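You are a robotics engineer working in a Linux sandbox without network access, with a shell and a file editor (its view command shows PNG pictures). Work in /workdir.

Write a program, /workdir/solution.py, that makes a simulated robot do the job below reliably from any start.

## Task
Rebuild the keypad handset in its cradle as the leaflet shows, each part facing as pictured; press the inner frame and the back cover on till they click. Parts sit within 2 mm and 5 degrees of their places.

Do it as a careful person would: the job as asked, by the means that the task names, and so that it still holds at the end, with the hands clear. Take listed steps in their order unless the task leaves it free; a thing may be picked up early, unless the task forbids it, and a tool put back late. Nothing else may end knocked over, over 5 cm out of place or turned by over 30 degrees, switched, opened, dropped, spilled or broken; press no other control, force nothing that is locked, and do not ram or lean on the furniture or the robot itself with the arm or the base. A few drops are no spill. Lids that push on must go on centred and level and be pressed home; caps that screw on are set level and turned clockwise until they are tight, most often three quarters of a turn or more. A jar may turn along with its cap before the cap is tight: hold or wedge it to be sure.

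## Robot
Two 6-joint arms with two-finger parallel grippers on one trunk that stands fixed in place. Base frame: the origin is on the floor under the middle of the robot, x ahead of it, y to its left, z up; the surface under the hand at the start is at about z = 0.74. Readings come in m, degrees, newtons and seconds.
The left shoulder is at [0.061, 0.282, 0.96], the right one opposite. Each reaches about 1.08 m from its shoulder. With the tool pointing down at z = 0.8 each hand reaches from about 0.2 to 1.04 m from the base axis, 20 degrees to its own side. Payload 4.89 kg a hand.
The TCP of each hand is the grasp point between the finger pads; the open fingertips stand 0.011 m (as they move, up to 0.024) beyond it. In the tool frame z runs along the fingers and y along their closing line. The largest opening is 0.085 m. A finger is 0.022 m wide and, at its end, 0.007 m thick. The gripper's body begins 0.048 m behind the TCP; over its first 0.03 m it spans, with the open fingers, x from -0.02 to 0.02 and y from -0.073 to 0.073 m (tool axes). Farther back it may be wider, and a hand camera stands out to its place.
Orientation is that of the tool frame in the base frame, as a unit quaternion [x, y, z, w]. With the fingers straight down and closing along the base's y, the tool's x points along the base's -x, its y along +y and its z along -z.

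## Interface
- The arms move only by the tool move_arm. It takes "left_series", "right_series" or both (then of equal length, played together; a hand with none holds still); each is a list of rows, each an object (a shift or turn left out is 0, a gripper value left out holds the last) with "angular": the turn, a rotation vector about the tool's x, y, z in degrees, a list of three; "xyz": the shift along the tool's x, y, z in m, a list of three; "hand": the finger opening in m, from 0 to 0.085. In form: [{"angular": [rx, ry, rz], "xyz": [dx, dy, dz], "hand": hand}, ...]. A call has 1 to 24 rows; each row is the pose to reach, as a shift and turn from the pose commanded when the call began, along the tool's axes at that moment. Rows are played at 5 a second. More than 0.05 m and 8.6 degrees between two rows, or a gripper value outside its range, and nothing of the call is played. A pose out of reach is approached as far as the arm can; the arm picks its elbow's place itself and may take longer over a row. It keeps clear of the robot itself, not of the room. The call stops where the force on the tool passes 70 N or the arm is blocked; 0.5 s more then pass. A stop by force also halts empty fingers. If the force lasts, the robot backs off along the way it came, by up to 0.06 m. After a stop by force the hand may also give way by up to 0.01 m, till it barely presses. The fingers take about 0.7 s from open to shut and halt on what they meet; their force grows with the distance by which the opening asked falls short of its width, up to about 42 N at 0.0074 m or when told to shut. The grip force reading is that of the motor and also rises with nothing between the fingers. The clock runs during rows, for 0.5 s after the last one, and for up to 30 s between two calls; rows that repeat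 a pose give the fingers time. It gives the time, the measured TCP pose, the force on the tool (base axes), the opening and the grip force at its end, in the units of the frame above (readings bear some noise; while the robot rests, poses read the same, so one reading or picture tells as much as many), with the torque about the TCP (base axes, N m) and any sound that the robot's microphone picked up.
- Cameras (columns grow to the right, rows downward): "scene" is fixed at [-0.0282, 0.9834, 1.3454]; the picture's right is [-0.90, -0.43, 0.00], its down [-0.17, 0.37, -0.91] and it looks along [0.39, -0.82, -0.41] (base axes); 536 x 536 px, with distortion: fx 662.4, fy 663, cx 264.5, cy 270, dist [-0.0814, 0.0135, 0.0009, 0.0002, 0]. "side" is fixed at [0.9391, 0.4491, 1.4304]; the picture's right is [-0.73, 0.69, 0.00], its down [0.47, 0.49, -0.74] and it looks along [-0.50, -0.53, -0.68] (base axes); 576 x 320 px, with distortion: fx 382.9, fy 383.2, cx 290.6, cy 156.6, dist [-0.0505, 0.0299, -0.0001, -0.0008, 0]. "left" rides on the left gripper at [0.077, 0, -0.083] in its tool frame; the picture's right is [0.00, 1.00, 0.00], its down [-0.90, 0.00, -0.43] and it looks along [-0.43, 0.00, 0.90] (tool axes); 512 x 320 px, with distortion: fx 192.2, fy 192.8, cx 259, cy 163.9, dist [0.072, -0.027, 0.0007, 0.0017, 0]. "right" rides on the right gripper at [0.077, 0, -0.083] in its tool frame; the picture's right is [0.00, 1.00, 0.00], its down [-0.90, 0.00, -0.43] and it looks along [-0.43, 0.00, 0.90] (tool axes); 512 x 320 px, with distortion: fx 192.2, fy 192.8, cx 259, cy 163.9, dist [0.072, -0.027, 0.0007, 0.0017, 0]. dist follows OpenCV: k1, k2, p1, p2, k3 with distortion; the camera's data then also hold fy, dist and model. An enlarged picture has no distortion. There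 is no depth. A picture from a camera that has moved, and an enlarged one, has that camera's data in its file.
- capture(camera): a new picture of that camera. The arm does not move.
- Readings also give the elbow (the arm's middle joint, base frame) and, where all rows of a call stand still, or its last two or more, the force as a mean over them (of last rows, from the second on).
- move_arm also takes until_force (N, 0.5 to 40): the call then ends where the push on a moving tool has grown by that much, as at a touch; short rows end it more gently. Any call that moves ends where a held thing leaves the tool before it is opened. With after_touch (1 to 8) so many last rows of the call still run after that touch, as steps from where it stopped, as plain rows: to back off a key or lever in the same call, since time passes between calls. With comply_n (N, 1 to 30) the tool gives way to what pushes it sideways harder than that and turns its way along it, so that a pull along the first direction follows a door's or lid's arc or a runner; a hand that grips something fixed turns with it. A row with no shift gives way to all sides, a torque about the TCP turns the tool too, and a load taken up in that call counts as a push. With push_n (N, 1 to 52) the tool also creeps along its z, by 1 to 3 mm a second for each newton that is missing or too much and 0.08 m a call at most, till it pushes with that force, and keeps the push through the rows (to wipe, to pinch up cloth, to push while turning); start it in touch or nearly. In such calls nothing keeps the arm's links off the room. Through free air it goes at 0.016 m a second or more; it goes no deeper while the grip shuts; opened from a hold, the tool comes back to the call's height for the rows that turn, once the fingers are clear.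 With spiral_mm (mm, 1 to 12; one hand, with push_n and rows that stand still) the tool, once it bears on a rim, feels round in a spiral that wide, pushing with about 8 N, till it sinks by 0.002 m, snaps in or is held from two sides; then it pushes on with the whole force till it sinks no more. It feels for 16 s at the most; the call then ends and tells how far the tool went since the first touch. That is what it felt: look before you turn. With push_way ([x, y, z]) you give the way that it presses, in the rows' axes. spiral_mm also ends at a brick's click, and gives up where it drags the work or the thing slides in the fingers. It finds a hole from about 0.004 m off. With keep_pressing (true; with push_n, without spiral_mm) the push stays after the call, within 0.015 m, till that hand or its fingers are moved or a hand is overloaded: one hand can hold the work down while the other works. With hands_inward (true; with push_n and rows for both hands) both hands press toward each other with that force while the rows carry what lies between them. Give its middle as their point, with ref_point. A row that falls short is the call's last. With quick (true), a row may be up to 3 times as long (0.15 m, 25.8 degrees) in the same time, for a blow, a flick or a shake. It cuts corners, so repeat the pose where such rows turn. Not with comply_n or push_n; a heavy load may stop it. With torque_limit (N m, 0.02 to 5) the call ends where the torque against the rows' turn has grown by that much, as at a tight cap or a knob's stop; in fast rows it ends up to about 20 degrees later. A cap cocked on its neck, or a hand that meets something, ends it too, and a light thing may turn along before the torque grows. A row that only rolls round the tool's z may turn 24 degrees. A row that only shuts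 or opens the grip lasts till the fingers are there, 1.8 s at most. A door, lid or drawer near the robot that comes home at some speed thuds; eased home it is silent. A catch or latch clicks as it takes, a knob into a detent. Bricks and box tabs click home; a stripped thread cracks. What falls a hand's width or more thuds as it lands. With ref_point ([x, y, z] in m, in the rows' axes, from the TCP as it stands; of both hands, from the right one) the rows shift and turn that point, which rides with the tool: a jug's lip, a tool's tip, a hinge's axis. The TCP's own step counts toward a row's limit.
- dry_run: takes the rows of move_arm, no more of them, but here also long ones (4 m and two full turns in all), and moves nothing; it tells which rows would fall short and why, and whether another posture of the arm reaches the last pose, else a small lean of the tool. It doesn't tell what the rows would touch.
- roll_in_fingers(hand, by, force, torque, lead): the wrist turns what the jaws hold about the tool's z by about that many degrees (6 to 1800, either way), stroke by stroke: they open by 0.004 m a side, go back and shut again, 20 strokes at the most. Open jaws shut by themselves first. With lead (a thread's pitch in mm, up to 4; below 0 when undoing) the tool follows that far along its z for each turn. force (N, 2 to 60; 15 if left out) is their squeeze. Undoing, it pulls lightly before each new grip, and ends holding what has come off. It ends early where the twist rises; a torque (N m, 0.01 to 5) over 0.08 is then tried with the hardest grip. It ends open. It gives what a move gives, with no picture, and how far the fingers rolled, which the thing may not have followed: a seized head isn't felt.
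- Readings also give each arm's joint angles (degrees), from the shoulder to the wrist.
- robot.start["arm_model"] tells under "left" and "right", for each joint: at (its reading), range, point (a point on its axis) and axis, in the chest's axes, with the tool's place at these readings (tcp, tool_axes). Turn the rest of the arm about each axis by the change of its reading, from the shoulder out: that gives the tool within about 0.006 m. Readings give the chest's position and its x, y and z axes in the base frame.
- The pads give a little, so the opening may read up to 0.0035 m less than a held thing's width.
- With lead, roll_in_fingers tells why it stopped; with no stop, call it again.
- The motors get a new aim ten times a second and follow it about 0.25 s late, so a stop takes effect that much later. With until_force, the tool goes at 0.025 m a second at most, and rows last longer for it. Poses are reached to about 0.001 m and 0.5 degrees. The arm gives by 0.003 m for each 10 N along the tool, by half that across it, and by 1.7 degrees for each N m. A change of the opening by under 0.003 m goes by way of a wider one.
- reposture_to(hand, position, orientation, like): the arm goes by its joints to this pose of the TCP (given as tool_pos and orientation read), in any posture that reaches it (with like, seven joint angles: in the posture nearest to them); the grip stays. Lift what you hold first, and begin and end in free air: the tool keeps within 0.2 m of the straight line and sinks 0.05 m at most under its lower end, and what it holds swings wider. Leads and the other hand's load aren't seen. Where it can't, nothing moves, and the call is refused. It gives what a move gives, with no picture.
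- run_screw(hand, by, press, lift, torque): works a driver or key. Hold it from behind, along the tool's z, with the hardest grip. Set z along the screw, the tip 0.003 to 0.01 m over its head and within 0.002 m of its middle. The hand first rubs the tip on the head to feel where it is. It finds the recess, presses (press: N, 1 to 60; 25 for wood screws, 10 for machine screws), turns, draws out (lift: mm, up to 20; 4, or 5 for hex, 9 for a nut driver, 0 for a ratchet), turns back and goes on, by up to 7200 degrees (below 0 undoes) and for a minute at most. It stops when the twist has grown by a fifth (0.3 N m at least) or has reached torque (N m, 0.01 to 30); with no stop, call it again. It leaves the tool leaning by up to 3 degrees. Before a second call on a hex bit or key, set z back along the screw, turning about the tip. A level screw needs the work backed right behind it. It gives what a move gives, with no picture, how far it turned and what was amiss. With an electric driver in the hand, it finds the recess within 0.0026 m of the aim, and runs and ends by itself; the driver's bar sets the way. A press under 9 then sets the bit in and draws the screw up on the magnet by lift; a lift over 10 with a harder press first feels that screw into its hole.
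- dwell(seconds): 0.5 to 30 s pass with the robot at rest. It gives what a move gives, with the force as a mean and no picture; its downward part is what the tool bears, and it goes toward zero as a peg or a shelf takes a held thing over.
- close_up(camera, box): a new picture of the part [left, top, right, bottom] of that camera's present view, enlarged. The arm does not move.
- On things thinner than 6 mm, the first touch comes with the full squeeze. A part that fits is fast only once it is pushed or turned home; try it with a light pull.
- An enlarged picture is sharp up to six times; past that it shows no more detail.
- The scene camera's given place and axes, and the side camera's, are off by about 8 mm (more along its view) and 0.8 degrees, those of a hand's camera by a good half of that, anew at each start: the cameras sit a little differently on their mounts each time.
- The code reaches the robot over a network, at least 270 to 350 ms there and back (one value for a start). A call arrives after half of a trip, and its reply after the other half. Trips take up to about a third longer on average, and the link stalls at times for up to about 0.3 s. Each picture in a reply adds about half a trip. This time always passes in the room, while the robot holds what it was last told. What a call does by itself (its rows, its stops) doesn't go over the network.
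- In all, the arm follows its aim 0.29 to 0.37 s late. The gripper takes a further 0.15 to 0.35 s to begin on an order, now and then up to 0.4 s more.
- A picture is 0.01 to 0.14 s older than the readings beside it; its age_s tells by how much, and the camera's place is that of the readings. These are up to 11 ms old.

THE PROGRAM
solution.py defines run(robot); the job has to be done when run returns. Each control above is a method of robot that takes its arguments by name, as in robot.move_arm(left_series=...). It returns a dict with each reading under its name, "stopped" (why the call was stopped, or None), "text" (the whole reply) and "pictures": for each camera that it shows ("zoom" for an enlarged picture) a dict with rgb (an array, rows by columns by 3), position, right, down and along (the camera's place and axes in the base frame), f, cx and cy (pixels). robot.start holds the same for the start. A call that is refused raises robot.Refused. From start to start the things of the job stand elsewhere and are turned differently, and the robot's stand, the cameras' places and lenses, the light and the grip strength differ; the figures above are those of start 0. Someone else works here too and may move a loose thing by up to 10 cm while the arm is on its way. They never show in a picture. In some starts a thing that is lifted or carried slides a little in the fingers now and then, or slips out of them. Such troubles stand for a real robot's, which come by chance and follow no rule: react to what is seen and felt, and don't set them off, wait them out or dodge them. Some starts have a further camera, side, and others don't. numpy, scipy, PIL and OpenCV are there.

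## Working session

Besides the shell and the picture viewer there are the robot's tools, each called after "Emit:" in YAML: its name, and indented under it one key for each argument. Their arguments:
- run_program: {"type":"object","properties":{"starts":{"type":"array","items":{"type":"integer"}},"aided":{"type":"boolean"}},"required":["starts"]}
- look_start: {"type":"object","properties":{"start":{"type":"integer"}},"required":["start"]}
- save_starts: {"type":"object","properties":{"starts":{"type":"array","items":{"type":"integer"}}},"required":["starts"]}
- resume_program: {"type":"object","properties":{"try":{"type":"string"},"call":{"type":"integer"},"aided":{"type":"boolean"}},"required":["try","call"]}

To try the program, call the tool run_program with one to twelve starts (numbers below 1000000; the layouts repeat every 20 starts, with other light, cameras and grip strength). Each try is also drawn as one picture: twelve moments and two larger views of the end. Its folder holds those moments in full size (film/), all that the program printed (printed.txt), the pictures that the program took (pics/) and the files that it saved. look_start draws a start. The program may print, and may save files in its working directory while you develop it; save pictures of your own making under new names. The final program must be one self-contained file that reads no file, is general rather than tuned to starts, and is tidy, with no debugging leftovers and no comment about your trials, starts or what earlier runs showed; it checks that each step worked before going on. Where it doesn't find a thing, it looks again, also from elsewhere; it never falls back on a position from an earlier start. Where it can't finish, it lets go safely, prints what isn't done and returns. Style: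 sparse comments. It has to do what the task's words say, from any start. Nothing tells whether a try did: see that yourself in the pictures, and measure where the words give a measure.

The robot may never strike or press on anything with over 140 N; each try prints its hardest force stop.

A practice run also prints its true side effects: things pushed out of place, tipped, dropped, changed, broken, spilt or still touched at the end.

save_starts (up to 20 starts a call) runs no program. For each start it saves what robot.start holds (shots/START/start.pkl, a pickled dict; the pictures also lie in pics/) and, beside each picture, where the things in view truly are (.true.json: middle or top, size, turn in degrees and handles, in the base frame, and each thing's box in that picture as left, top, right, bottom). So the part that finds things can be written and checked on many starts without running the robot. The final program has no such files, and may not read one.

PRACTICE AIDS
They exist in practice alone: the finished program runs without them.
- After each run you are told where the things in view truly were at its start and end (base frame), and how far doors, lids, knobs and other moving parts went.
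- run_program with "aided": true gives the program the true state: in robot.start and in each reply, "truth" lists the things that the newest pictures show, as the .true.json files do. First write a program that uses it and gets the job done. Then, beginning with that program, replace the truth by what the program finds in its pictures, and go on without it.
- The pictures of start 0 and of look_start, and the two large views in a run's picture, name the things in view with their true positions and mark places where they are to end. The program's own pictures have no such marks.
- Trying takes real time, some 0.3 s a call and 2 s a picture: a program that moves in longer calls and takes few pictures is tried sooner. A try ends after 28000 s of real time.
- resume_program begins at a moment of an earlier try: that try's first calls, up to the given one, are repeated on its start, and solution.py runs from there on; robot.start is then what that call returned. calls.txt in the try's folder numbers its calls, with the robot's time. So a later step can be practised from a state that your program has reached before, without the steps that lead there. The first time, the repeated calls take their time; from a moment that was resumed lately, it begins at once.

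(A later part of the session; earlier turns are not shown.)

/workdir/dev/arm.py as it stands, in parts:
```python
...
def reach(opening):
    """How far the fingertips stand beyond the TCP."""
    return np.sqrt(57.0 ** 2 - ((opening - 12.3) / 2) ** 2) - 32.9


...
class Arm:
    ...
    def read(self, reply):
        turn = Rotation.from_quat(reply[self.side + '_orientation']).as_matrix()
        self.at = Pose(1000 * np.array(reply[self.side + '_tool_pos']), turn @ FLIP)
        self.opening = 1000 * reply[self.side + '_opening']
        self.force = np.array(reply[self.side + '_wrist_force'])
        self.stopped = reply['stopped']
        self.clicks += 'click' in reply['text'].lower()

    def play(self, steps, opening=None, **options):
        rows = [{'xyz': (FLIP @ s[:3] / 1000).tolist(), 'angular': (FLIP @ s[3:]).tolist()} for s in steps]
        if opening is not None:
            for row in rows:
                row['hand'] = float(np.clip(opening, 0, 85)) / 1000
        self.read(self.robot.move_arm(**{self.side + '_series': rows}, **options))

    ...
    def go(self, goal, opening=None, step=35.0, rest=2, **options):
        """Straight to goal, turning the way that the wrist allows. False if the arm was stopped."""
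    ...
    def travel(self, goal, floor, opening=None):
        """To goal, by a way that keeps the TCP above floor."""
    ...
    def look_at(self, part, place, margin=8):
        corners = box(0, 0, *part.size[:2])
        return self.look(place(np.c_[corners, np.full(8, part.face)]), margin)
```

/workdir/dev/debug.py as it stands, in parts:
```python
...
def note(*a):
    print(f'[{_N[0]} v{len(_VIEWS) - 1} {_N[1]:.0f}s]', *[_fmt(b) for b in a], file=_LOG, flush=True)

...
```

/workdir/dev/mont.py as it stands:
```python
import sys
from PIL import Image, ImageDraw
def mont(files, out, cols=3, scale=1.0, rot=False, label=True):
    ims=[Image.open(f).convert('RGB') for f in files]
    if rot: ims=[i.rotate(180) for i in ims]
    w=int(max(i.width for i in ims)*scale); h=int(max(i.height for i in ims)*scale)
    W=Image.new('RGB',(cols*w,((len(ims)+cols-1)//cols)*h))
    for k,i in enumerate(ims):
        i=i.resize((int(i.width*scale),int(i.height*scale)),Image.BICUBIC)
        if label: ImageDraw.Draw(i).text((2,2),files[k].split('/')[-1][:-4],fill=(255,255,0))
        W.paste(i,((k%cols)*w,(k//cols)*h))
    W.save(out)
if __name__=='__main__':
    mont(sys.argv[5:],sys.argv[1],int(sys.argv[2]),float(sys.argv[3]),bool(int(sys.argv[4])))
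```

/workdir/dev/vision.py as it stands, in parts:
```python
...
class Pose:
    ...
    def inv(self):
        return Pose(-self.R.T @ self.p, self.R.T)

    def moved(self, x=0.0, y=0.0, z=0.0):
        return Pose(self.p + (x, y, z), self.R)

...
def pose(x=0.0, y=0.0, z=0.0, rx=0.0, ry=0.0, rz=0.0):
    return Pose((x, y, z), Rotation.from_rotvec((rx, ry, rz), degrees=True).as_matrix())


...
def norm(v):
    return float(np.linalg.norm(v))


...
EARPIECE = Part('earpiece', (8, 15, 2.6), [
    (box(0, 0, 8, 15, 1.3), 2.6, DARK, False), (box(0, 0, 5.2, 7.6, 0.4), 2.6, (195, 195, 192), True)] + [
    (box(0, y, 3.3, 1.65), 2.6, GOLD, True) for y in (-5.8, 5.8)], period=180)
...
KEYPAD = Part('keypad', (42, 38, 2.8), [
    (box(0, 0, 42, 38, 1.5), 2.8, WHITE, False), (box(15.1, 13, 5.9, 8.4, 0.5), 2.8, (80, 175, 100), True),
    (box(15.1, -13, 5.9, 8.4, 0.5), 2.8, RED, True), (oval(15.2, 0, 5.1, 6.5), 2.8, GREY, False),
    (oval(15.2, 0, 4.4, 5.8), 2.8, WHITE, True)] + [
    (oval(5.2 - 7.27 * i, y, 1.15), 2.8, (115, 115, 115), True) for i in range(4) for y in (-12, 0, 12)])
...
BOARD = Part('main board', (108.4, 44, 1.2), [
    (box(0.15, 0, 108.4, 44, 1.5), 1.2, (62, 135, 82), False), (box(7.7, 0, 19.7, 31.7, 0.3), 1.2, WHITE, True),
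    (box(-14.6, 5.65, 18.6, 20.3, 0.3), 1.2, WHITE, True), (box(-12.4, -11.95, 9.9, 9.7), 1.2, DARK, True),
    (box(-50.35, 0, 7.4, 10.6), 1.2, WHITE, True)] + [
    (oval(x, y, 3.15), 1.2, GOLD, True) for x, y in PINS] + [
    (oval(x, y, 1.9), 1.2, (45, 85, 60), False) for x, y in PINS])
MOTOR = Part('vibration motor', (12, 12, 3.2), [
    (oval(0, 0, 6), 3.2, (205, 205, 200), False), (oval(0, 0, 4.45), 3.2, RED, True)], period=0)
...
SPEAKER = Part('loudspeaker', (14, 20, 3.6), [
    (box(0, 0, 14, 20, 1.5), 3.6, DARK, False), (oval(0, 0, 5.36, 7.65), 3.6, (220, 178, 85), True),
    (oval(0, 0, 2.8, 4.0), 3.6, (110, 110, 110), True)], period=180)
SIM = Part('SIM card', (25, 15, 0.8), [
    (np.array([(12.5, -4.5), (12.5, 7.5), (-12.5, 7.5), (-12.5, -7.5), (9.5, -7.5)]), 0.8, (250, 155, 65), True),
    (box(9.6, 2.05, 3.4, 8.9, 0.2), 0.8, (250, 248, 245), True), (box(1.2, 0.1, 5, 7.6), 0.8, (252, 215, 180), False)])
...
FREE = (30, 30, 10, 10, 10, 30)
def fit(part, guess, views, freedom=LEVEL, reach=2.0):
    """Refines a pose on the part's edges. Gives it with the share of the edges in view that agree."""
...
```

```bash
cd /workdir; cat runs/006*/log.txt | cut -c1-130; cat runs/007*/log.txt | cut -c1-200;  cat runs/008*/log.txt | cut -c1-150
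```

```text
arrive     read [ 2.6 -1.2  1.1] cam [ 1.35 -1.19  0.55] rot [-0.07  0.03 -0.07]
dwell      read [ 2.6 -1.1  1.1] cam [ 1.36 -1.19  0.66] rot [-0.06  0.03 -0.07]
dwell      read [ 2.6 -1.   1.1] cam [ 1.35 -1.19  0.65] rot [-0.06  0.03 -0.08]
ax0 0.3    read [ 1.2 -1.6  1. ] cam [ 0.07 -1.78  0.87] rot [-0.04  0.02 -0.08]
ax0 0.3    read [ 0.9 -1.6  1. ] cam [-0.23 -1.77  0.77] rot [-0.04  0.02 -0.08]
ax0 0.3    read [ 0.2 -0.3  0.1] cam [-0.86 -1.18 -0.25] rot [-0.06  0.04 -0.07]
ax0 0.3    read [-0.1 -0.4  0.1] cam [-1.15 -1.18 -0.14] rot [-0.06  0.03 -0.07]
ax0 1      read [ 0.3 -1.1  0.4] cam [-0.74 -1.35 -0.14] rot [-0.04  0.03 -0.07]
ax0 -0.3   read [0.3 0.  0.5] cam [-0.85 -0.56 -0.14] rot [-0.04  0.03 -0.07]
ax0 -0.3   read [-0.5 -0.6  0.1] cam [-1.65 -1.07 -0.24] rot [-0.05  0.03 -0.07]
ax0 -0.3   read [-0.2 -0.6  0.1] cam [-1.25 -1.06 -0.24] rot [-0.05  0.03 -0.07]
ax0 -1     read [-0.2 -0.1  0.3] cam [-1.54 -0.37 -0.14] rot [-0.05  0.03 -0.08]
ax0 5      read [-0.9 -0.3  0. ] cam [-2.05 -0.67 -0.15] rot [-0.05  0.03 -0.08]
ax0 -5     read [-0.3 -1.1  0.1] cam [-1.54 -1.26 -0.04] rot [-0.04  0.03 -0.07]
ax1 0.3    read [0.  0.1 0.1] cam [-1.04 -0.26 -0.24] rot [-0.05  0.03 -0.07]
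ax1 0.3    read [ 0.  -0.3  0.1] cam [-1.04 -0.56 -0.24] rot [-0.05  0.03 -0.07]
ax1 0.3    read [ 0.  -0.6  0.1] cam [-1.04 -0.86 -0.24] rot [-0.05  0.03 -0.07]
ax1 0.3    read [-0.3  0.   0.1] cam [-1.24 -0.37 -0.04] rot [-0.05  0.03 -0.07]
ax1 1      read [-0.4 -1.   0.1] cam [-1.24 -1.38 -0.14] rot [-0.05  0.03 -0.08]
ax1 -0.3   read [-0.3 -0.7  0.1] cam [-1.24 -1.08 -0.14] rot [-0.05  0.03 -0.08]
ax1 -0.3   read [-0.3 -0.4  0.1] cam [-1.24 -0.78 -0.14] rot [-0.05  0.03 -0.08]
ax1 -0.3   read [-0.4 -0.1  0.1] cam [-1.24 -0.47 -0.14] rot [-0.05  0.03 -0.08]
ax1 -1     read [-0.8 -0.4  0. ] cam [-1.83 -0.85 -0.23] rot [-0.05  0.02 -0.06]
ax1 5      read [0.1 0.  0.2] cam [-0.94 -0.46 -0.24] rot [-0.05  0.03 -0.06]
ax1 -5     read [ 0.6 -0.9 -0.9] cam [-0.37 -1.17 -1.16] rot [-0.06  0.05 -0.06]
ax2 0.3    read [ 0.7 -0.8 -1.1] cam [-0.36 -1.18 -1.46] rot [-0.06  0.04 -0.07]
ax2 0.3    read [-0.9 -0.2 -0.3] cam [-1.96 -0.66 -0.86] rot [-0.05  0.04 -0.07]
ax2 0.3    read [-0.8 -0.2 -0.7] cam [-1.96 -0.66 -1.15] rot [-0.05  0.04 -0.07]
ax2 0.3    read [-0.8 -0.1 -0.1] cam [-2.03 -0.96 -0.13] rot [-0.04  0.02 -0.08]
ax2 1      read [ 0.1  0.3 -0.1] cam [-1.02 -0.36 -0.22] rot [-0.05  0.01 -0.06]
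ax2 -0.3   read [ 0.6 -0.9 -0.6] cam [-0.63 -1.27 -1.03] rot [-0.04  0.02 -0.08]
ax2 -0.3   read [ 0.   0.1 -0.4] cam [-1.24 -0.35 -0.64] rot [-0.05  0.03 -0.06]
ax2 -0.3   read [ 0.   0.1 -0.1] cam [-1.24 -0.35 -0.34] rot [-0.05  0.03 -0.06]
ax2 -1     read [-0.3  1.1 -0.1] cam [-1.41  0.41 -0.61] rot [-0.05  0.01 -0.09]
ax2 5      read [ 0.1 -0.2 -0.6] cam [-1.14 -0.56 -1.34] rot [-0.05  0.03 -0.07]
ax2 -5     read [ 0.1 -0.1 -0.2] cam [-0.92 -0.48 -0.32] rot [-0.05  0.02 -0.08]
up         read [ 0.3 -0.2 -0.2] cam [-0.74 -0.15 -0.24] rot [-0.05  0.03 -0.06]
down       read [-0.2 -0.5  0.6] cam [-1.15 -1.08  0.46] rot [-0.06  0.03 -0.07]
up         read [-0.9 -3.5  0.8] cam [-2.44 -3.67  0.26] rot [-0.05  0.03 -0.07]
down       read [-0.6 -0.8 -1.3] cam [-1.85 -0.89 -1.35] rot [-0.07  0.03 -0.07]
up         read [ 0.6 -0.7  1.2] cam [-0.93 -1.56  0.87] rot [-0.05  0.02 -0.07]
down       read [-0.5 -1.3 -0.3] cam [-1.73 -1.78 -0.63] rot [-0.05  0.02 -0.08]
up         read [-0.7 -0.5 -1.4] cam [-2.14 -1.18 -1.94] rot [-0.06  0.03 -0.08]
down       read [-0.5 -0.8 -0.7] cam [-1.86 -1.06 -1.26] rot [-0.04  0.04 -0.08]
2mm 1row mean [ 0.37 -0.4  -0.07] sd [1.17 0.46 0.56] change [0.6  0.65 0.62] zerr [-1.  -0.9  0.1  0.3  0.1  0.4  0.3  0.4]
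2mm 1row hold3 mean [-0.12 -0.26 -0.41] sd [0.52 0.47 0.47] change [0.74 0.56 0.71] zerr [-0.3 -0.4  0.7 -0.4 -0.6 -1.2 -0.3 -0.1]
2mm 20rows mean [-0.21 -0.35 -0.13] sd [0.5  0.42 0.37] change [0.65 0.47 0.56] zerr [ 0.2  0.4 -0.3 -0.3 -0.3 -0.3 -0.6  0.4]
10mm 1row mean [-0.39 -0.18  0.56] sd [0.57 0.9  0.64] change [0.45 1.02 0.67] zerr [-0.4  0.   0.6  0.5  1.   1.7  0.9  1.3]
10mm 1row hold5 mean [-0.44  0.16 -0.2 ] sd [0.85 0.43 0.6 ] change [0.79 0.53 0.64] zerr [-0.1  0.3 -1.2 -0.8 -1.2 -0.7  0.   0.5]
10mm 10rows mean [-0.07 -0.27 -0.26] sd [0.4  0.44 0.47] change [0.57 0.81 0.69] zerr [-0.4 -0.6 -0.4 -0.2  0.4 -0.6  0.2 -0.8]
10mm 10rows until mean [-0.1  -0.46  0.04] sd [0.53 0.65 0.63] change [0.85 0.8  1.  ] zerr [-0.5  0.5 -0.2 -0.1  0.4  0.6 -0.2 -0.7]
40mm mean [-0.86 -1.24 -0.66] sd [0.77 1.18 1.02] change [1.03 1.05 1.21] zerr [-3.1 -1.4 -0.5 -0.4  1.9  0.2 -0.8 -1.4]
0mm mean [-2.3  -0.4  -0.55] sd [0.   0.   0.05] change [0.05 0.   0.11] zerr [-0.6 -0.5 -0.6 -0.5 -0.6 -0.5 -0.6 -0.5]
2mm comply mean [-2.04 -0.46 -0.39] sd [0.15 0.32 0.24] change [0.17 0.22 0.23] zerr [-0.5 -0.6 -0.6 -0.7 -0.6 -0.5 -0.5 -0.4]
push [0. 0. 0.] None 349.4
, 0.0]
right_wrist_force: [-0.2, 0.1, 0.5]
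right_wrist_torque: [-0.01, 0.03, -0.02]
right_opening: 0.0853
right_finger_force: 0.1
right_joint angles: [-26.3, -21.0, 0.0, 120.4, 99.4, 90.0, -26.3]
right_elbow: [-0.0731, -0.3455, 1.3552]
left joints allow a turn about the tool's z of: [190.0, -150.0]
chest position: [-0.0001, 0.0, 0.96]
chest axes: [[1.0, 0.0, 0.0], [0.0, 1.0, 0.0], [0.0, 0.0, 1.0]]
push [ 0.1 -0.1 -1.1] None 350.5
push [0. 0. 0.] None 351.6
push [ 0.   0.  -1.2] None 352.8
push [-0.1 -0.1 -0.8] None 353.9
push [-0.1  0.2 -1. ] None 355.1
push [0. 0. 0.] None 356.2
push [ 0.2  0.  -1.2] None 357.4
push [-0.1  0.1 -0.8] None 358.5
push [0.1 0.  0.1] None 359.6
[0.2 1.2 0.8]
[0.7 0.4 0. ]
[-0.4 -0.1 -0.8]
[-0.4  0.  -0.6]
[-0.4  0.  -0.4]
[ 0.4 -1.1 -1.2]
[ 0.5 -1.1 -1. ]
[ 0.5 -1.1 -0.8]
[ 0.5 -1.1 -0.6]
[ 1.3 -0.7 -0.3]
[ 0.3  0.1 -1.1]
[ 0.1  0.  -0.9]
[ 0.1  0.  -0.7]
[ 0.1  0.  -0.5]
arrive     4.5 read [ 2.1 -1.2  0.9] cam [ 1.16 -1.19  0.66] rot [-0.05  0.03 -0.08]
ax0 0.2    6.2 read [ 2.2 -0.9  1.2] cam [ 1.06 -1.1   0.76] rot [-0.06  0.03 -0.08]
ax0 0.2    8.0 read [ 2.  -0.9  1.2] cam [ 0.86 -1.1   0.76] rot [-0.06  0.03 -0.08]
ax0 0.5    9.7 read [ 2.9 -1.4  1. ] cam [ 1.58 -1.77  0.98] rot [-0.05  0.02 -0.07]
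ax0 1      11.4 read [ 2.7 -0.9  1.1] cam [ 1.34 -1.66  0.85] rot [-0.05  0.04 -0.07]
ax0 -0.2   13.2 read [ 2.9 -1.   1.1] cam [ 1.55 -1.66  0.85] rot [-0.05  0.03 -0.07]
ax0 -0.5   14.9 read [ 2.5 -1.5  1.2] cam [ 1.37 -1.79  0.97] rot [-0.06  0.02 -0.08]
ax0 -1     16.6 read [ 2.1 -0.9  1.4] cam [ 0.95 -1.26  0.96] rot [-0.04  0.03 -0.07]
ax0 5      18.4 read [ 2.6 -0.6  1.1] cam [ 1.54 -0.76  0.75] rot [-0.04  0.04 -0.07]
ax0 -5     20.1 read [ 2.8 -0.6  1.2] cam [ 1.47 -1.39  0.87] rot [-0.06  0.02 -0.08]
ax1 0.2    21.8 read [ 2.8 -1.   1.2] cam [ 1.46 -1.59  0.86] rot [-0.06  0.03 -0.08]
ax1 0.2    23.6 read [ 2.8 -1.2  1.3] cam [ 1.46 -1.79  0.86] rot [-0.06  0.03 -0.08]
ax1 0.5    25.3 read [ 2.3 -0.8  1.3] cam [ 1.16 -1.34  0.86] rot [-0.05  0.03 -0.06]
ax1 1      27.0 read [ 2.7 -0.4  1.4] cam [ 1.65 -1.15  0.96] rot [-0.05  0.03 -0.06]
ax1 -0.2   28.8 read [ 2.7 -0.3  1.4] cam [ 1.65 -0.94  0.95] rot [-0.04  0.03 -0.06]
ax1 -0.5   30.5 read [ 2.4 -1.3  1.4] cam [ 1.46 -1.86  0.86] rot [-0.05  0.03 -0.07]
ax1 -1     32.2 read [ 2.8 -1.3  1.3] cam [ 1.64 -1.68  1.05] rot [-0.05  0.04 -0.08]
ax1 5      33.9 read [ 2.9 -1.2  1.5] cam [ 1.67 -1.74  0.97] rot [-0.04  0.02 -0.06]
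ax1 -5     35.6 read [ 2.6 -1.2  1.2] cam [ 1.43 -1.57  0.94] rot [-0.05  0.05 -0.07]
ax2 0.2    37.4 read [ 2.7 -1.1  1. ] cam [ 1.43 -1.58  0.74] rot [-0.06  0.05 -0.07]
ax2 0.2    39.1 read [ 2.7 -1.1  0.8] cam [ 1.43 -1.58  0.54] rot [-0.06  0.05 -0.07]
ax2 0.5    40.8 read [ 2.6 -1.3  1.4] cam [ 1.46 -1.47  1.26] rot [-0.05  0.03 -0.07]
ax2 1      42.6 read [ 2.6 -1.   1.2] cam [ 1.48 -1.56  1.08] rot [-0.04  0.01 -0.08]
ax2 -0.2   44.3 read [ 2.6 -1.   1.3] cam [ 1.47 -1.55  1.17] rot [-0.03  0.02 -0.07]
ax2 -0.5   46.0 read [ 2.7 -1.   1.2] cam [ 1.73 -1.66  0.84] rot [-0.05  0.05 -0.07]
ax2 -1     47.8 read [ 2.7 -1.2  1.1] cam [ 1.66 -1.56  0.76] rot [-0.05  0.03 -0.07]
ax2 5      49.5 read [ 2.9 -1.1  1.6] cam [ 1.57 -1.47  1.07] rot [-0.05  0.02 -0.07]
ax2 -5     51.2 read [ 2.6 -1.   1.3] cam [ 1.44 -1.47  0.95] rot [-0.04  0.04 -0.08]
up         53.8 read [ 2.6 -1.1  1.3] cam [ 1.44 -1.45  0.85] rot [-0.06  0.04 -0.05]
down       57.5 read [ 2.9 -1.3  0.7] cam [ 1.75 -1.68  0.45] rot [-0.05  0.03 -0.08]
up         60.0 read [ 2.8 -1.4  0.9] cam [ 1.76 -1.77  1.26] rot [-0.05  0.03 -0.07]
down       63.8 read [ 2.7 -0.6  1. ] cam [ 1.74 -1.    0.55] rot [-0.06  0.04 -0.09]
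hand       66.3 read [ 2.8 -0.6  1.1] cam [ 1.75 -1.01  0.66] rot [-0.06  0.03 -0.09]
hand       68.4 read [ 2.8 -0.6  1.1] cam [ 1.75 -1.    0.56] rot [-0.06  0.03 -0.09]
0.0 0.0002 [424.1 289.4 772. ] [424.  289.4 771.9] [-1.   1.   2.6] [424.1 289.4 771.9] [-1.2  0.1  8.7] 79.8
0.008 0.008 [420.5 290.1 772.3] [420.5 290.1 772.3] [-1.1  0.2  3.2] [420.5 290.1 772.3] [-2.2  0.3  8.4] 89.1
0.015 0.0148 [419.  290.2 771.9] [419.  290.2 771.9] [-2.1  0.6  2.2] [419.  290.2 771.9] [-1.5  0.4  9.2] 98.5
0.025 0.0249 [420.2 290.7 771.9] [420.3 290.7 771.8] [-0.8  0.4  2.5] [420.3 290.7 771.8] [-2.1  1.1  9.3] 107.9
0.036 0.036 [420.2 289.3 771. ] [420.2 289.4 770.9] [-0.7  0.2  2.9] [420.2 289.3 770.8] [-1.9  0.3  9.6] 117.3
0.044 0.0445 [420.4 290.4 769.9] [420.4 290.4 769.9] [-0.3  0.   2.5] [420.4 290.3 769.8] [-1.7  0.8  8.5] 126.9
0.05 0.0507 [419.9 290.  769.1] [419.9 290.  769.1] [0.1 0.6 2.9] [420.  289.9 769. ] [-2.2  0.9  9.4] 136.8
0.06 0.0605 [419.8 289.6 766.9] [419.7 289.6 766.8] [-0.9  0.9  2.5] [419.7 289.4 766.6] [-2.2  0.5  9.5] 147.0
0.07 0.0708 [420.  290.4 764.4] [420.  290.4 764.3] [-0.6  0.5  2.9] [420.  290.1 764. ] [-2.   0.   8.8] 157.5
```

```bash
cd /workdir; cat > dev/e2.py <<'EOF'

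def run(robot):
    arm = Arm(robot, 'left')
    def series(tag, move, n, rows=1, **opt):
        out = []
        move = np.array(move, float)
        for i in range(n):
            before = arm.at
            arm.play([move * (k + 1) / rows for k in range(rows)], **opt)
            d = before.inv() * arm.at
            out.append(np.r_[d.p, d.turn] if move[3:].any() else d.p)
        note(tag, move, opt)
        note(' '.join('(' + ','.join(f'{v:.1f}' for v in o) + ')' for o in out))
    C = dict(comply_n=8)
    for yaw in (0, 30):
        arm.travel(pose(430, 145, 860, rz=yaw), 850)
        series('x', (0.25, 0, 0, 0, 0, 0), 12, **C)
        series('x', (-1, 0, 0, 0, 0, 0), 6, **C)
        series('y', (0, 1.5, 0, 0, 0, 0), 6, **C)
        series('y', (0, -0.7, 0, 0, 0, 0), 8, **C)
        series('z', (0, 0, 0.35, 0, 0, 0), 9, **C)
    arm.travel(pose(430, 145, 860), 850)
    series('rz', (0, 0, 0, 0, 0, 0.15), 10, **C)
    series('ry', (0, 0, 0, 0, 0.15, 0), 10, **C)
    series('x', (0.25, 0, 0, 0, 0, 0), 12)
    series('x', (-1, 0, 0, 0, 0, 0), 8)
    series('x', (3.3, 0, 0, 0, 0, 0), 8, **C)
    series('x', (-3.3, 0, 0, 0, 0, 0), 8, rows=4, **C)
    series('x', (0.25, 0, 0, 0, 0, 0), 10, until_force=5)
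EOF
cat dev/vision.py dev/arm.py dev/e2.py dev/debug.py > solution.py
```

```text
(no output)
```

Emit:
run_program:
  starts: [1]
  aided: true

```text
start 1: the program ran to its end; ended at 193 s after 151 calls; force stops 0; side effects: none; picture: runs/013_start1/film.png
truly, at the start (base frame, m): white keypad middle [0.363, 0.145, 0.756], turned -90.0 degrees; silver display middle [0.463, 0.145, 0.756], turned -90.0 degrees; small black earpiece middle [0.488, 0.215, 0.756], turned -90.0 degrees; green main board middle [0.413, 0.295, 0.756], turned -90.0 degrees; square phone camera middle [0.413, 0.215, 0.758], turned -90.0 degrees; round vibration motor middle [0.338, 0.215, 0.757], turned -90.0 degrees; gold loudspeaker middle [0.493, -0.12, 0.757], turned -90.0 degrees; orange sim card middle [0.428, -0.12, 0.755], turned -90.0 degrees; yellow battery middle [0.343, -0.12, 0.758], turned -90.0 degrees; grey inner frame middle [0.413, -0.045, 0.759], turned -90.0 degrees; blue back cover middle [0.399, -0.234, 0.755], turned 8.0 degrees; keypad phone leaflet middle [0.706, -0.022, 0.873], turned -103.0 degrees; blue front shell middle [0.413, 0.05, 0.767], turned -90.0 degrees; aluminium cradle middle [0.413, 0.05, 0.757], turned -90.0 degrees; green work board middle [0.413, 0.05, 0.747], turned -90.0 degrees
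truly, at the end (base frame, m): white keypad middle [0.363, 0.145, 0.756], turned -90.0 degrees; silver display middle [0.463, 0.145, 0.756], turned -90.0 degrees; small black earpiece middle [0.488, 0.215, 0.756], turned -90.0 degrees; green main board middle [0.413, 0.295, 0.756], turned -90.0 degrees; square phone camera middle [0.413, 0.215, 0.758], turned -90.0 degrees; round vibration motor middle [0.338, 0.215, 0.757], turned -90.0 degrees; gold loudspeaker middle [0.493, -0.12, 0.757], turned -90.0 degrees; orange sim card middle [0.428, -0.12, 0.755], turned -90.0 degrees; yellow battery middle [0.343, -0.12, 0.758], turned -90.0 degrees; grey inner frame middle [0.413, -0.045, 0.759], turned -90.0 degrees; blue back cover middle [0.399, -0.234, 0.755], turned 8.0 degrees; blue front shell middle [0.413, 0.05, 0.767], turned -90.0 degrees; aluminium cradle middle [0.413, 0.05, 0.757], turned -90.0 degrees; green work board middle [0.413, 0.05, 0.747], turned -90.0 degrees; keypad phone leaflet middle [0.706, -0.022, 0.873], turned -103.0 degrees
```

```bash
cd /workdir; cat runs/013*/log.txt | sed 's/-0\.0/0.0/g'
```

```text
[13 v-1 18s] x [0.25 0.   0.   0.   0.   0.  ] {'comply_n': 8}
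[13 v-1 18s] (0.0,0.0,0.1) (0.0,0.0,-0.1) (0.0,0.0,0.0) (0.9,0.7,0.3) (0.6,-0.7,-0.2) (0.0,0.0,0.1) (0.0,0.0,0.0) (0.0,0.0,0.0) (0.0,0.0,0.0) (0.0,0.0,0.0) (0.9,0.6,0.1) (-0.1,-0.1,0.0)
[19 v-1 25s] x [-1.  0.  0.  0.  0.  0.] {'comply_n': 8}
[19 v-1 25s] (-0.8,-0.7,-0.1) (-1.3,0.3,0.1) (-1.0,-0.1,0.1) (-0.7,-0.4,-0.2) (-0.7,1.0,0.0) (-1.4,-0.4,-0.1)
[25 v-1 32s] y [0.  1.5 0.  0.  0.  0. ] {'comply_n': 8}
[25 v-1 32s] (0.2,2.0,0.2) (0.3,1.0,0.1) (-0.6,1.1,-0.2) (0.2,1.3,0.1) (0.4,2.4,-0.2) (-0.6,0.6,0.0)
[33 v-1 42s] y [ 0.  -0.7  0.   0.   0.   0. ] {'comply_n': 8}
[33 v-1 42s] (0.0,0.0,0.0) (0.4,-0.6,0.1) (-0.1,-1.3,-0.3) (0.0,0.1,0.1) (0.0,-1.3,0.1) (0.0,0.0,0.0) (-0.5,-1.3,0.0) (0.9,-1.1,0.2)
[42 v-1 53s] z [0.   0.   0.35 0.   0.   0.  ] {'comply_n': 8}
[42 v-1 53s] (-0.1,0.0,-0.1) (0.0,0.2,1.0) (0.0,0.0,0.1) (0.0,0.0,0.0) (0.0,0.0,-0.1) (-0.2,0.0,1.2) (0.0,0.0,0.0) (0.0,0.0,0.0) (0.1,-0.1,0.9)
[55 v-1 70s] x [0.25 0.   0.   0.   0.   0.  ] {'comply_n': 8}
[55 v-1 70s] (0.0,0.0,-0.1) (0.0,0.0,0.0) (1.2,-0.1,0.0) (-0.1,0.1,0.1) (0.0,0.0,-0.1) (0.0,0.0,0.1) (0.0,0.0,-0.1) (0.8,-0.6,0.2) (0.1,0.0,0.1) (-0.1,0.1,0.0) (0.0,0.0,0.0) (0.0,0.0,0.0)
[61 v-1 77s] x [-1.  0.  0.  0.  0.  0.] {'comply_n': 8}
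[61 v-1 77s] (0.1,-0.1,0.0) (-0.9,0.9,-0.3) (-1.3,-0.2,0.1) (-0.8,-0.2,0.0) (-1.1,0.2,-1.1) (-1.0,-0.2,0.3)
[67 v-1 85s] y [0.  1.5 0.  0.  0.  0. ] {'comply_n': 8}
[67 v-1 85s] (-0.3,1.8,-0.2) (0.0,1.0,0.1) (-0.3,1.8,-0.1) (-0.2,1.2,0.0) (0.5,1.9,0.0) (0.3,1.0,0.0)
[75 v-1 94s] y [ 0.  -0.7  0.   0.   0.   0. ] {'comply_n': 8}
[75 v-1 94s] (0.0,0.0,0.0) (-0.2,-0.9,-0.1) (0.0,-1.0,0.1) (0.1,-0.1,0.0) (0.1,-0.8,0.1) (-0.9,-1.3,-0.2) (0.0,0.0,0.0) (0.1,-1.0,0.0)
[84 v-1 105s] z [0.   0.   0.35 0.   0.   0.  ] {'comply_n': 8}
[84 v-1 105s] (-0.1,0.1,1.2) (0.0,0.0,0.0) (0.0,0.0,0.0) (0.1,0.0,0.8) (-0.1,0.1,0.0) (0.0,0.0,0.0) (0.1,-0.1,0.0) (0.1,0.2,1.2) (-0.1,0.1,0.0)
[95 v-1 120s] rz [0.   0.   0.   0.   0.   0.15] {'comply_n': 8}
[95 v-1 120s] (0.0,0.0,0.0,0.0,0.0,0.0) (0.0,0.0,0.0,0.0,0.0,0.0) (0.0,0.0,0.0,0.0,0.0,0.0) (0.0,0.0,0.0,0.0,0.0,0.5) (0.0,0.0,0.0,0.0,0.0,0.0) (0.0,0.0,0.0,0.0,0.0,0.0) (0.0,0.0,0.0,0.0,0.0,0.0) (0.0,-0.1,0.0,0.0,0.0,0.5) (0.0,0.0,0.0,0.0,0.0,0.0) (0.0,0.0,0.0,0.0,0.0,0.0)
[105 v-1 132s] ry [0.   0.   0.   0.   0.15 0.  ] {'comply_n': 8}
[105 v-1 132s] (0.0,0.0,0.0,0.0,0.0,0.0) (0.0,0.1,0.0,0.0,0.0,0.0) (0.1,0.1,0.0,-0.3,0.3,0.0) (0.0,-0.1,0.0,0.0,0.0,0.0) (0.0,0.0,0.0,0.0,0.0,0.0) (-0.1,0.1,-0.1,0.1,0.9,0.0) (0.2,-0.1,0.1,0.0,-0.1,0.0) (0.0,0.0,0.0,0.0,0.0,0.0) (0.0,0.0,0.0,0.0,0.0,0.0) (0.0,0.0,0.0,0.0,0.0,0.0)
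[117 v-1 147s] x [0.25 0.   0.   0.   0.   0.  ] {}
[117 v-1 147s] (0.0,0.0,0.0) (0.9,0.6,-0.3) (0.0,0.0,0.0) (0.0,0.0,0.0) (0.0,0.0,0.0) (0.0,0.0,0.0) (0.5,-0.8,0.2) (0.0,0.1,0.0) (0.0,-0.1,0.0) (0.0,0.0,0.0) (0.5,-0.9,-0.1) (0.0,0.1,0.0)
[125 v-1 156s] x [-1.  0.  0.  0.  0.  0.] {}
[125 v-1 156s] (-0.7,0.8,-0.2) (-1.2,0.2,0.3) (0.0,0.0,0.0) (-1.3,0.2,0.0) (-1.0,-0.8,-0.3) (-1.0,0.1,0.4) (-1.4,0.4,-0.1) (-0.8,-0.7,-0.1)
[133 v-1 166s] x [3.3 0.  0.  0.  0.  0. ] {'comply_n': 8}
[133 v-1 166s] (3.6,0.2,0.0) (2.4,0.2,0.1) (3.8,0.1,0.5) (3.6,0.0,0.2) (2.8,-0.4,-0.2) (3.4,0.0,0.1) (3.7,0.2,0.4) (2.9,-0.3,-0.1)
[141 v-1 181s] x [-3.3  0.   0.   0.   0.   0. ] {'comply_n': 8}
[141 v-1 181s] (-2.9,0.2,-0.1) (-3.4,0.5,-0.2) (-3.2,-0.2,-0.1) (-3.6,0.0,0.1) (-3.2,0.0,-0.3) (-2.9,-0.5,-0.3) (-4.0,0.1,0.4) (-2.4,0.3,0.1)
[151 v-1 193s] x [0.25 0.   0.   0.   0.   0.  ] {'until_force': 5}
[151 v-1 193s] (0.0,0.0,0.0) (0.0,0.0,0.0) (0.0,0.0,0.0) (0.0,0.0,0.0) (0.0,0.0,0.0) (0.0,0.0,0.0) (1.1,-0.2,-0.1) (-0.1,-0.1,0.1) (0.0,0.0,0.0) (0.0,0.0,0.0)
```

```bash
cd /workdir/runs/005_start0; python3 ../../dev/mont.py /tmp/m.png 2 1.8 1 shell_0_55_0.png shell_0_55_1.png shell_-90_0_0.png shell_-90_0_1.png  shell_-90_55_0.png shell_-90_55_1.png; echo
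```

```text
(no output)
```

View /tmp/m.png

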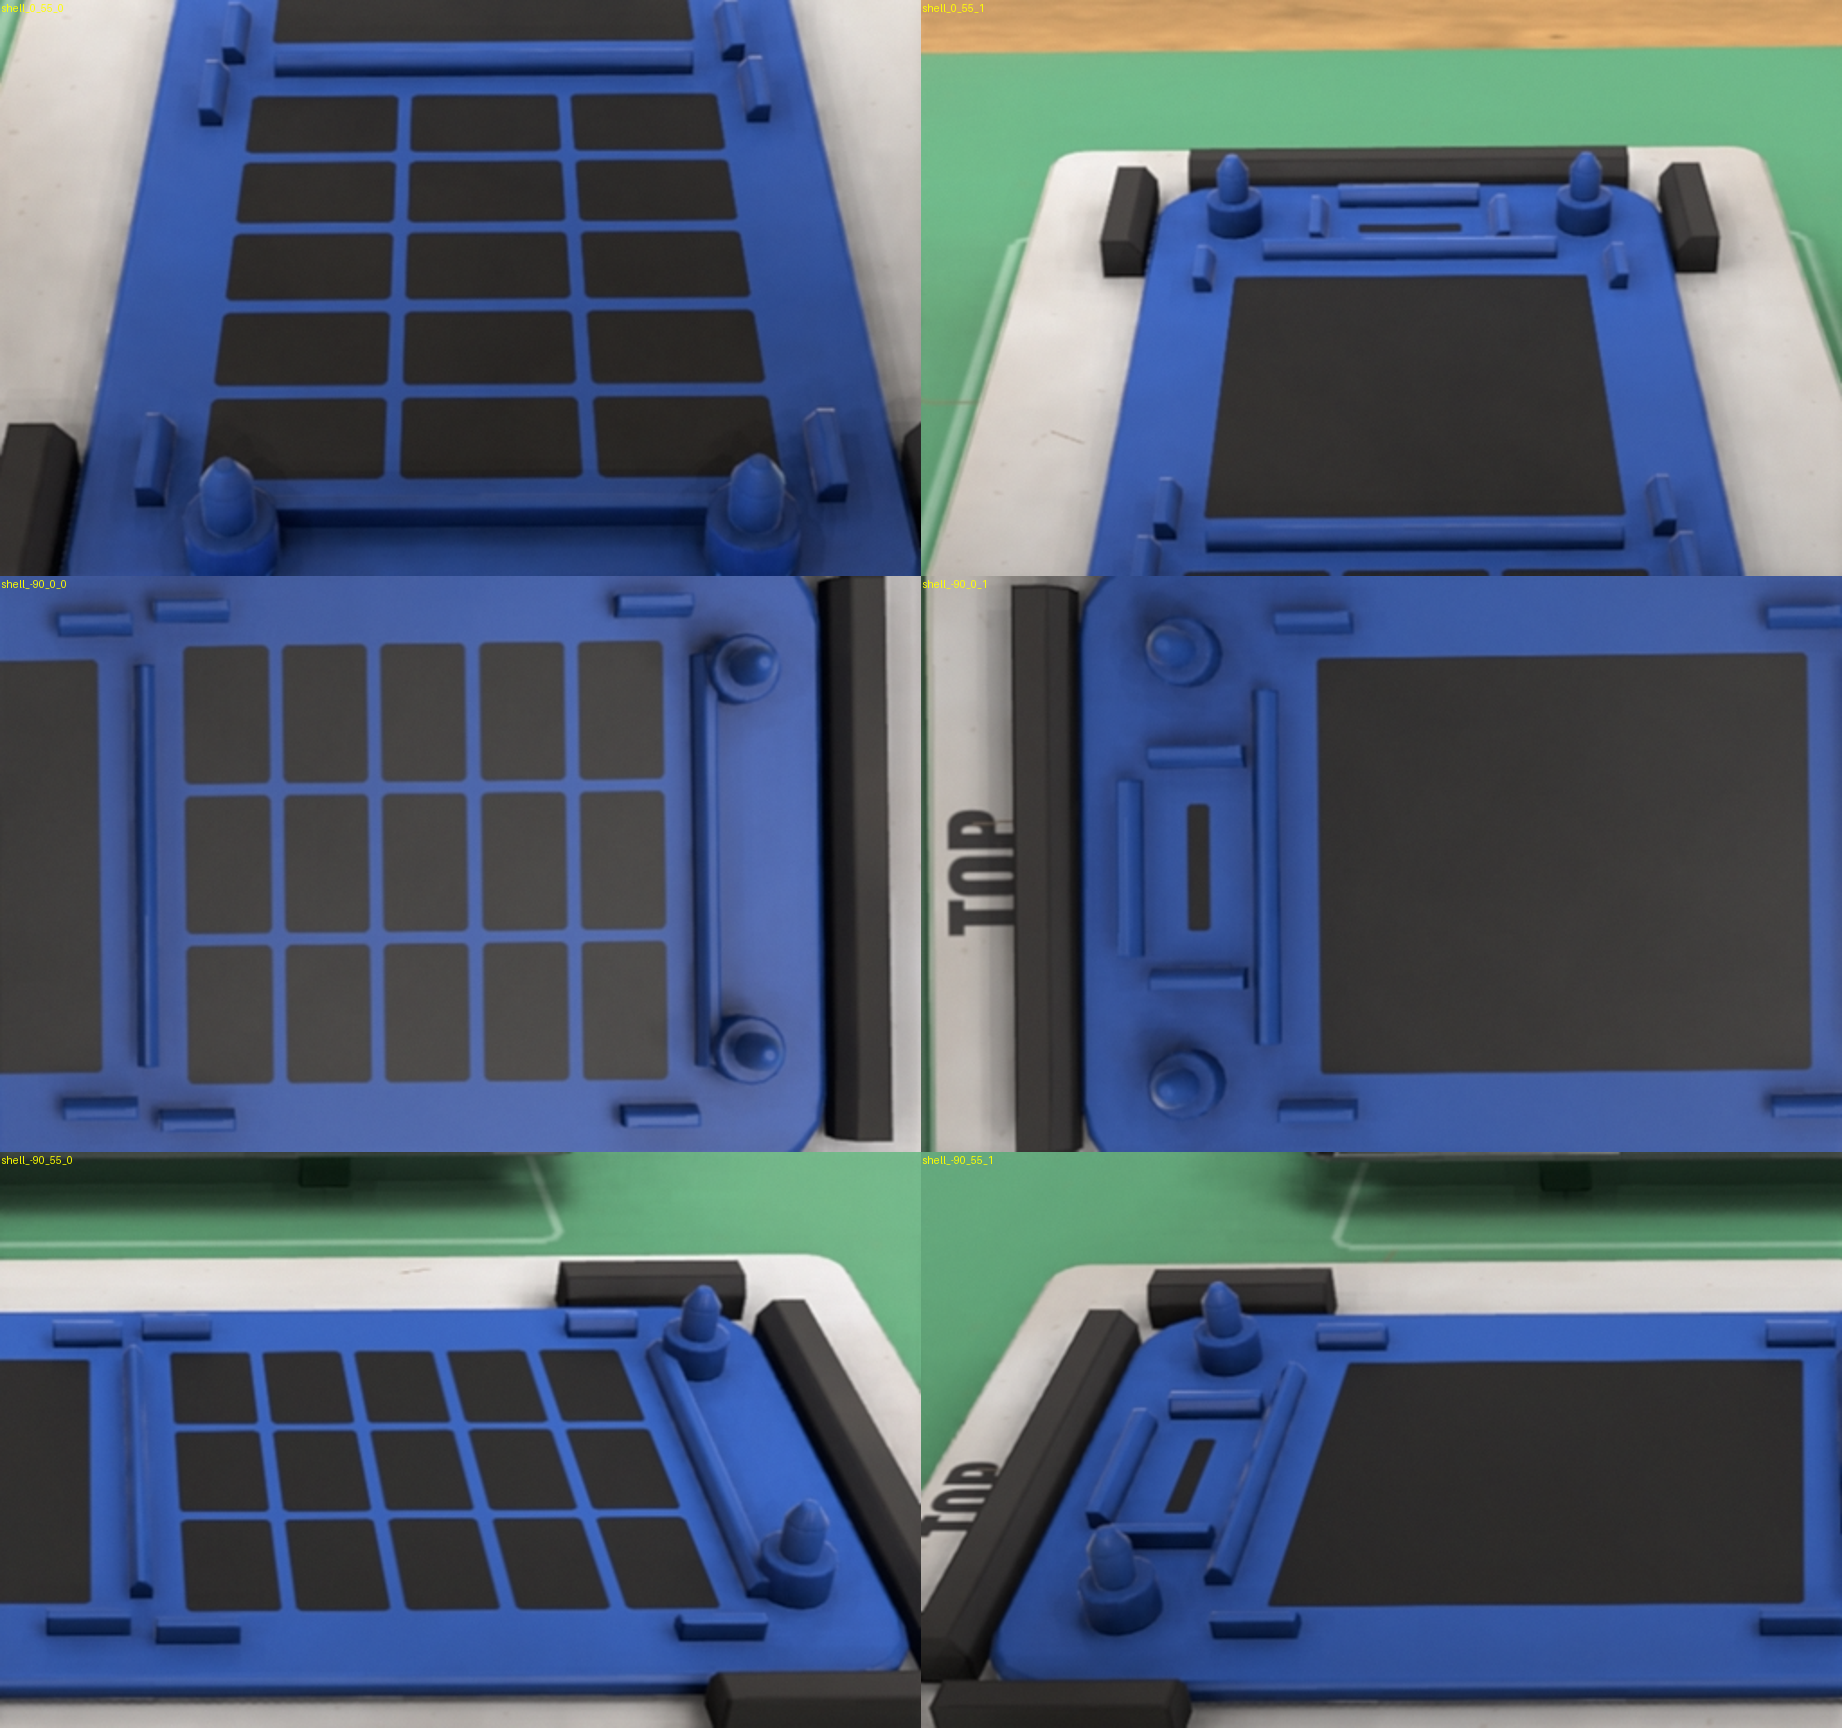

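```bash
cd /workdir; cat > dev/e1.py <<'EOF'

def fine(arm, goal, within=(0.7, 0.7, 0.25), tries=5):
    asked, rests = np.zeros(3), []
    for k in range(tries):
        change = arm.at.inv() * goal
        if (np.abs(change.p) <= within).all():
            return k
        rests.append(arm.at.p - asked)
        shift = goal.p - np.mean(rests, 0) - asked
        asked = asked + shift
        move = np.r_[arm.at.R.T @ shift, change.turn * (norm(change.turn) > 0.6)]
        count = int(norm(shift) / 4) + 1
        steps = [move * i / count for i in range(1, count + 1)]
        arm.play([move + (0, 0, 3, 0, 0, 0)] * (norm(shift) < 1.5) + steps, comply_n=8)
    return tries

def ramp(arm, values, **opt):
    rows = [{'xyz': [0, 0, 0], 'angular': [0, 0, 0], 'hand': v / 1000} for v in values]
    rep = arm.robot.move_arm(**{arm.side + '_series': rows}, **opt)
    arm.read(rep)
    return rep

def run(robot):
    C = np.array([413.0, 50.0])
    arms = {s: Arm(robot, s) for s in ('left', 'right')}
    for side, part, off, turn, w in (('left', KEYPAD, (-50, 95), 0, 38), ('left', MOTOR, (-75, 165), 0, 12), ('left', EARPIECE, (75, 165), -90, 8), ('left', BOARD, (0, 245), 0, 44),
                               ('right', SIM, (15, -170), 0, 15), ('right', SPEAKER, (80, -170), 0, 20)):
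        arm = arms[side]
        xy = C + off
        top = 755 + part.size[2]
        arm.travel(pose(*xy, top + reach(w) + 8, rz=turn), 815, opening=w + 8)
        for overlap in (2.4, 1.9, 1.5, 1.1, 0.7):
            goal = pose(*xy, top + reach(w) - overlap, rz=turn)
            k = fine(arm, goal)
            z0 = arm.at.p[2]
            rep = ramp(arm, [w - 1.6] * 2)
            out = [(round(arm.opening, 1), rep[side + '_finger_force'], round(arm.at.p[2] - z0, 1), arm.force[2])]
            arm.play([np.array([0, 0, 20, 0, 0, 0.])] * 2)
            rep = ramp(arm, [w - 1.6] * 1) if False else rep
            out.append((arm.opening, arm.stopped))
            v = arm.look_at(part, pose(*xy, 755 + arm.at.p[2] - z0))
            place, score = fit(part, pose(*xy, 755 + arm.at.p[2] - z0), [v], FREE)
            note(part.name, overlap, 'real', top + reach(w) - z0, k, out, 'seen', place.p - (*xy, 755 + arm.at.p[2] - z0), place.turn, score)
            if score < 0.5:
                break
            fine(arm, Pose((*goal.p[:2], z0 + 0.3), goal.R), (0.7, 0.7, 0.6), 2)
            ramp(arm, [w + 8] * 2)
        arm.go(arm.at.moved(z=30))
EOF
cat dev/vision.py dev/arm.py dev/e1.py dev/debug.py > solution.py
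```

```text
(no output)
```

Emit:
run_program:
  starts: [1]
  aided: true

```text
start 1: the program ran to its end; ended at 82 s after 52 calls; force stops 0; side effects: keypad speaker is still touched; picture: runs/014_start1/film.png
truly, at the start (base frame, m): white keypad middle [0.363, 0.145, 0.756], turned -90.0 degrees; silver display middle [0.463, 0.145, 0.756], turned -90.0 degrees; small black earpiece middle [0.488, 0.215, 0.756], turned -90.0 degrees; green main board middle [0.413, 0.295, 0.756], turned -90.0 degrees; square phone camera middle [0.413, 0.215, 0.758], turned -90.0 degrees; round vibration motor middle [0.338, 0.215, 0.757], turned -90.0 degrees; gold loudspeaker middle [0.493, -0.12, 0.757], turned -90.0 degrees; orange sim card middle [0.428, -0.12, 0.755], turned -90.0 degrees; yellow battery middle [0.343, -0.12, 0.758], turned -90.0 degrees; grey inner frame middle [0.413, -0.045, 0.759], turned -90.0 degrees; blue back cover middle [0.399, -0.234, 0.755], turned 8.0 degrees; keypad phone leaflet middle [0.706, -0.022, 0.873], turned -103.0 degrees; blue front shell middle [0.413, 0.05, 0.767], turned -90.0 degrees; aluminium cradle middle [0.413, 0.05, 0.757], turned -90.0 degrees; green work board middle [0.413, 0.05, 0.747], turned -90.0 degrees
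truly, at the end (base frame, m): white keypad middle [0.476, 0.226, 0.754], turned 175.0 degrees; silver display middle [0.463, 0.145, 0.756], turned -90.0 degrees; small black earpiece middle [0.48, 0.215, 0.749], turned -92.0 degrees; green main board middle [0.413, 0.293, 0.756], turned -90.0 degrees; square phone camera middle [0.413, 0.215, 0.758], turned -90.0 degrees; round vibration motor middle [0.338, 0.215, 0.757], turned -90.0 degrees; gold loudspeaker middle [0.493, -0.119, 0.807], turned -90.0 degrees; orange sim card middle [0.458, -0.126, 0.748], turned -116.0 degrees; yellow battery middle [0.343, -0.12, 0.758], turned -90.0 degrees; grey inner frame middle [0.413, -0.045, 0.759], turned -90.0 degrees; blue back cover middle [0.399, -0.234, 0.755], turned 7.0 degrees; blue front shell middle [0.413, 0.05, 0.767], turned -90.0 degrees; aluminium cradle middle [0.413, 0.05, 0.757], turned -90.0 degrees; green work board middle [0.413, 0.05, 0.747], turned -90.0 degrees; keypad phone leaflet middle [0.706, -0.022, 0.873], turned -103.0 degrees
```

```bash
cd /workdir; cat runs/014*/log.txt | sed 's/-0\.0/0.0/g'
```

```text
[8 v0 12s] keypad 2.40 real 2.53 3 ((38.10 4.70 -0.10 0.80) (38.10 None)) seen [-1.15 -0.68  3.42] [-1.61  2.65 -1.33] 0.16
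[19 v1 28s] vibration motor 2.40 real 1.00 5 ((38.10 30.40 0.00 10.10) (38.10 None)) seen [-1.83 -0.48 0.03] [-0.23 -0.58 -0.  ] 0.14
[30 v2 46s] earpiece 2.40 real 0.86 5 ((38.10 30.40 0.00 7.60) (38.10 None)) seen [ 0.01 -1.27 -0.31] [0.58 0.08 0.79] 0.12
[36 v2 58s]    >> (stopped in row 2 (left hand): the held thing left the tool; the commanded pose is now the measured one)
[37 v3 58s] main board 2.40 real 2.25 1 ((41.50 2.10 1.90 4.40) (45.70 stopped in row 2 (left hand): the held thing left the tool; the commanded pose is now the measured one)) seen [-0.39  1.33  0.09] [-6.58  2.65  1.33] 0.09
[44 v4 69s] SIM card 2.40 real 2.38 1 ((14.70 5.20 0.10 -0.40) (14.70 None)) seen [-0.93  0.62  1.82] [8.8  3.35 6.88] 0.18
[51 v5 80s] loudspeaker 2.40 real 2.17 1 ((20.00 6.50 -0.90 0.20) (20.00 None)) seen [0. 0. 0.] [0. 0. 0.] 0.00
```

```bash
cd /workdir/runs/005_start0; python3 ../../dev/mont.py /tmp/m.png 2 1.7 1 frame_0_55_0.png frame_0_55_1.png frame_-90_0_0.png frame_-90_0_1.png  frame_-90_55_0.png frame_-90_55_1.png; echo
```

```text
(no output)
```

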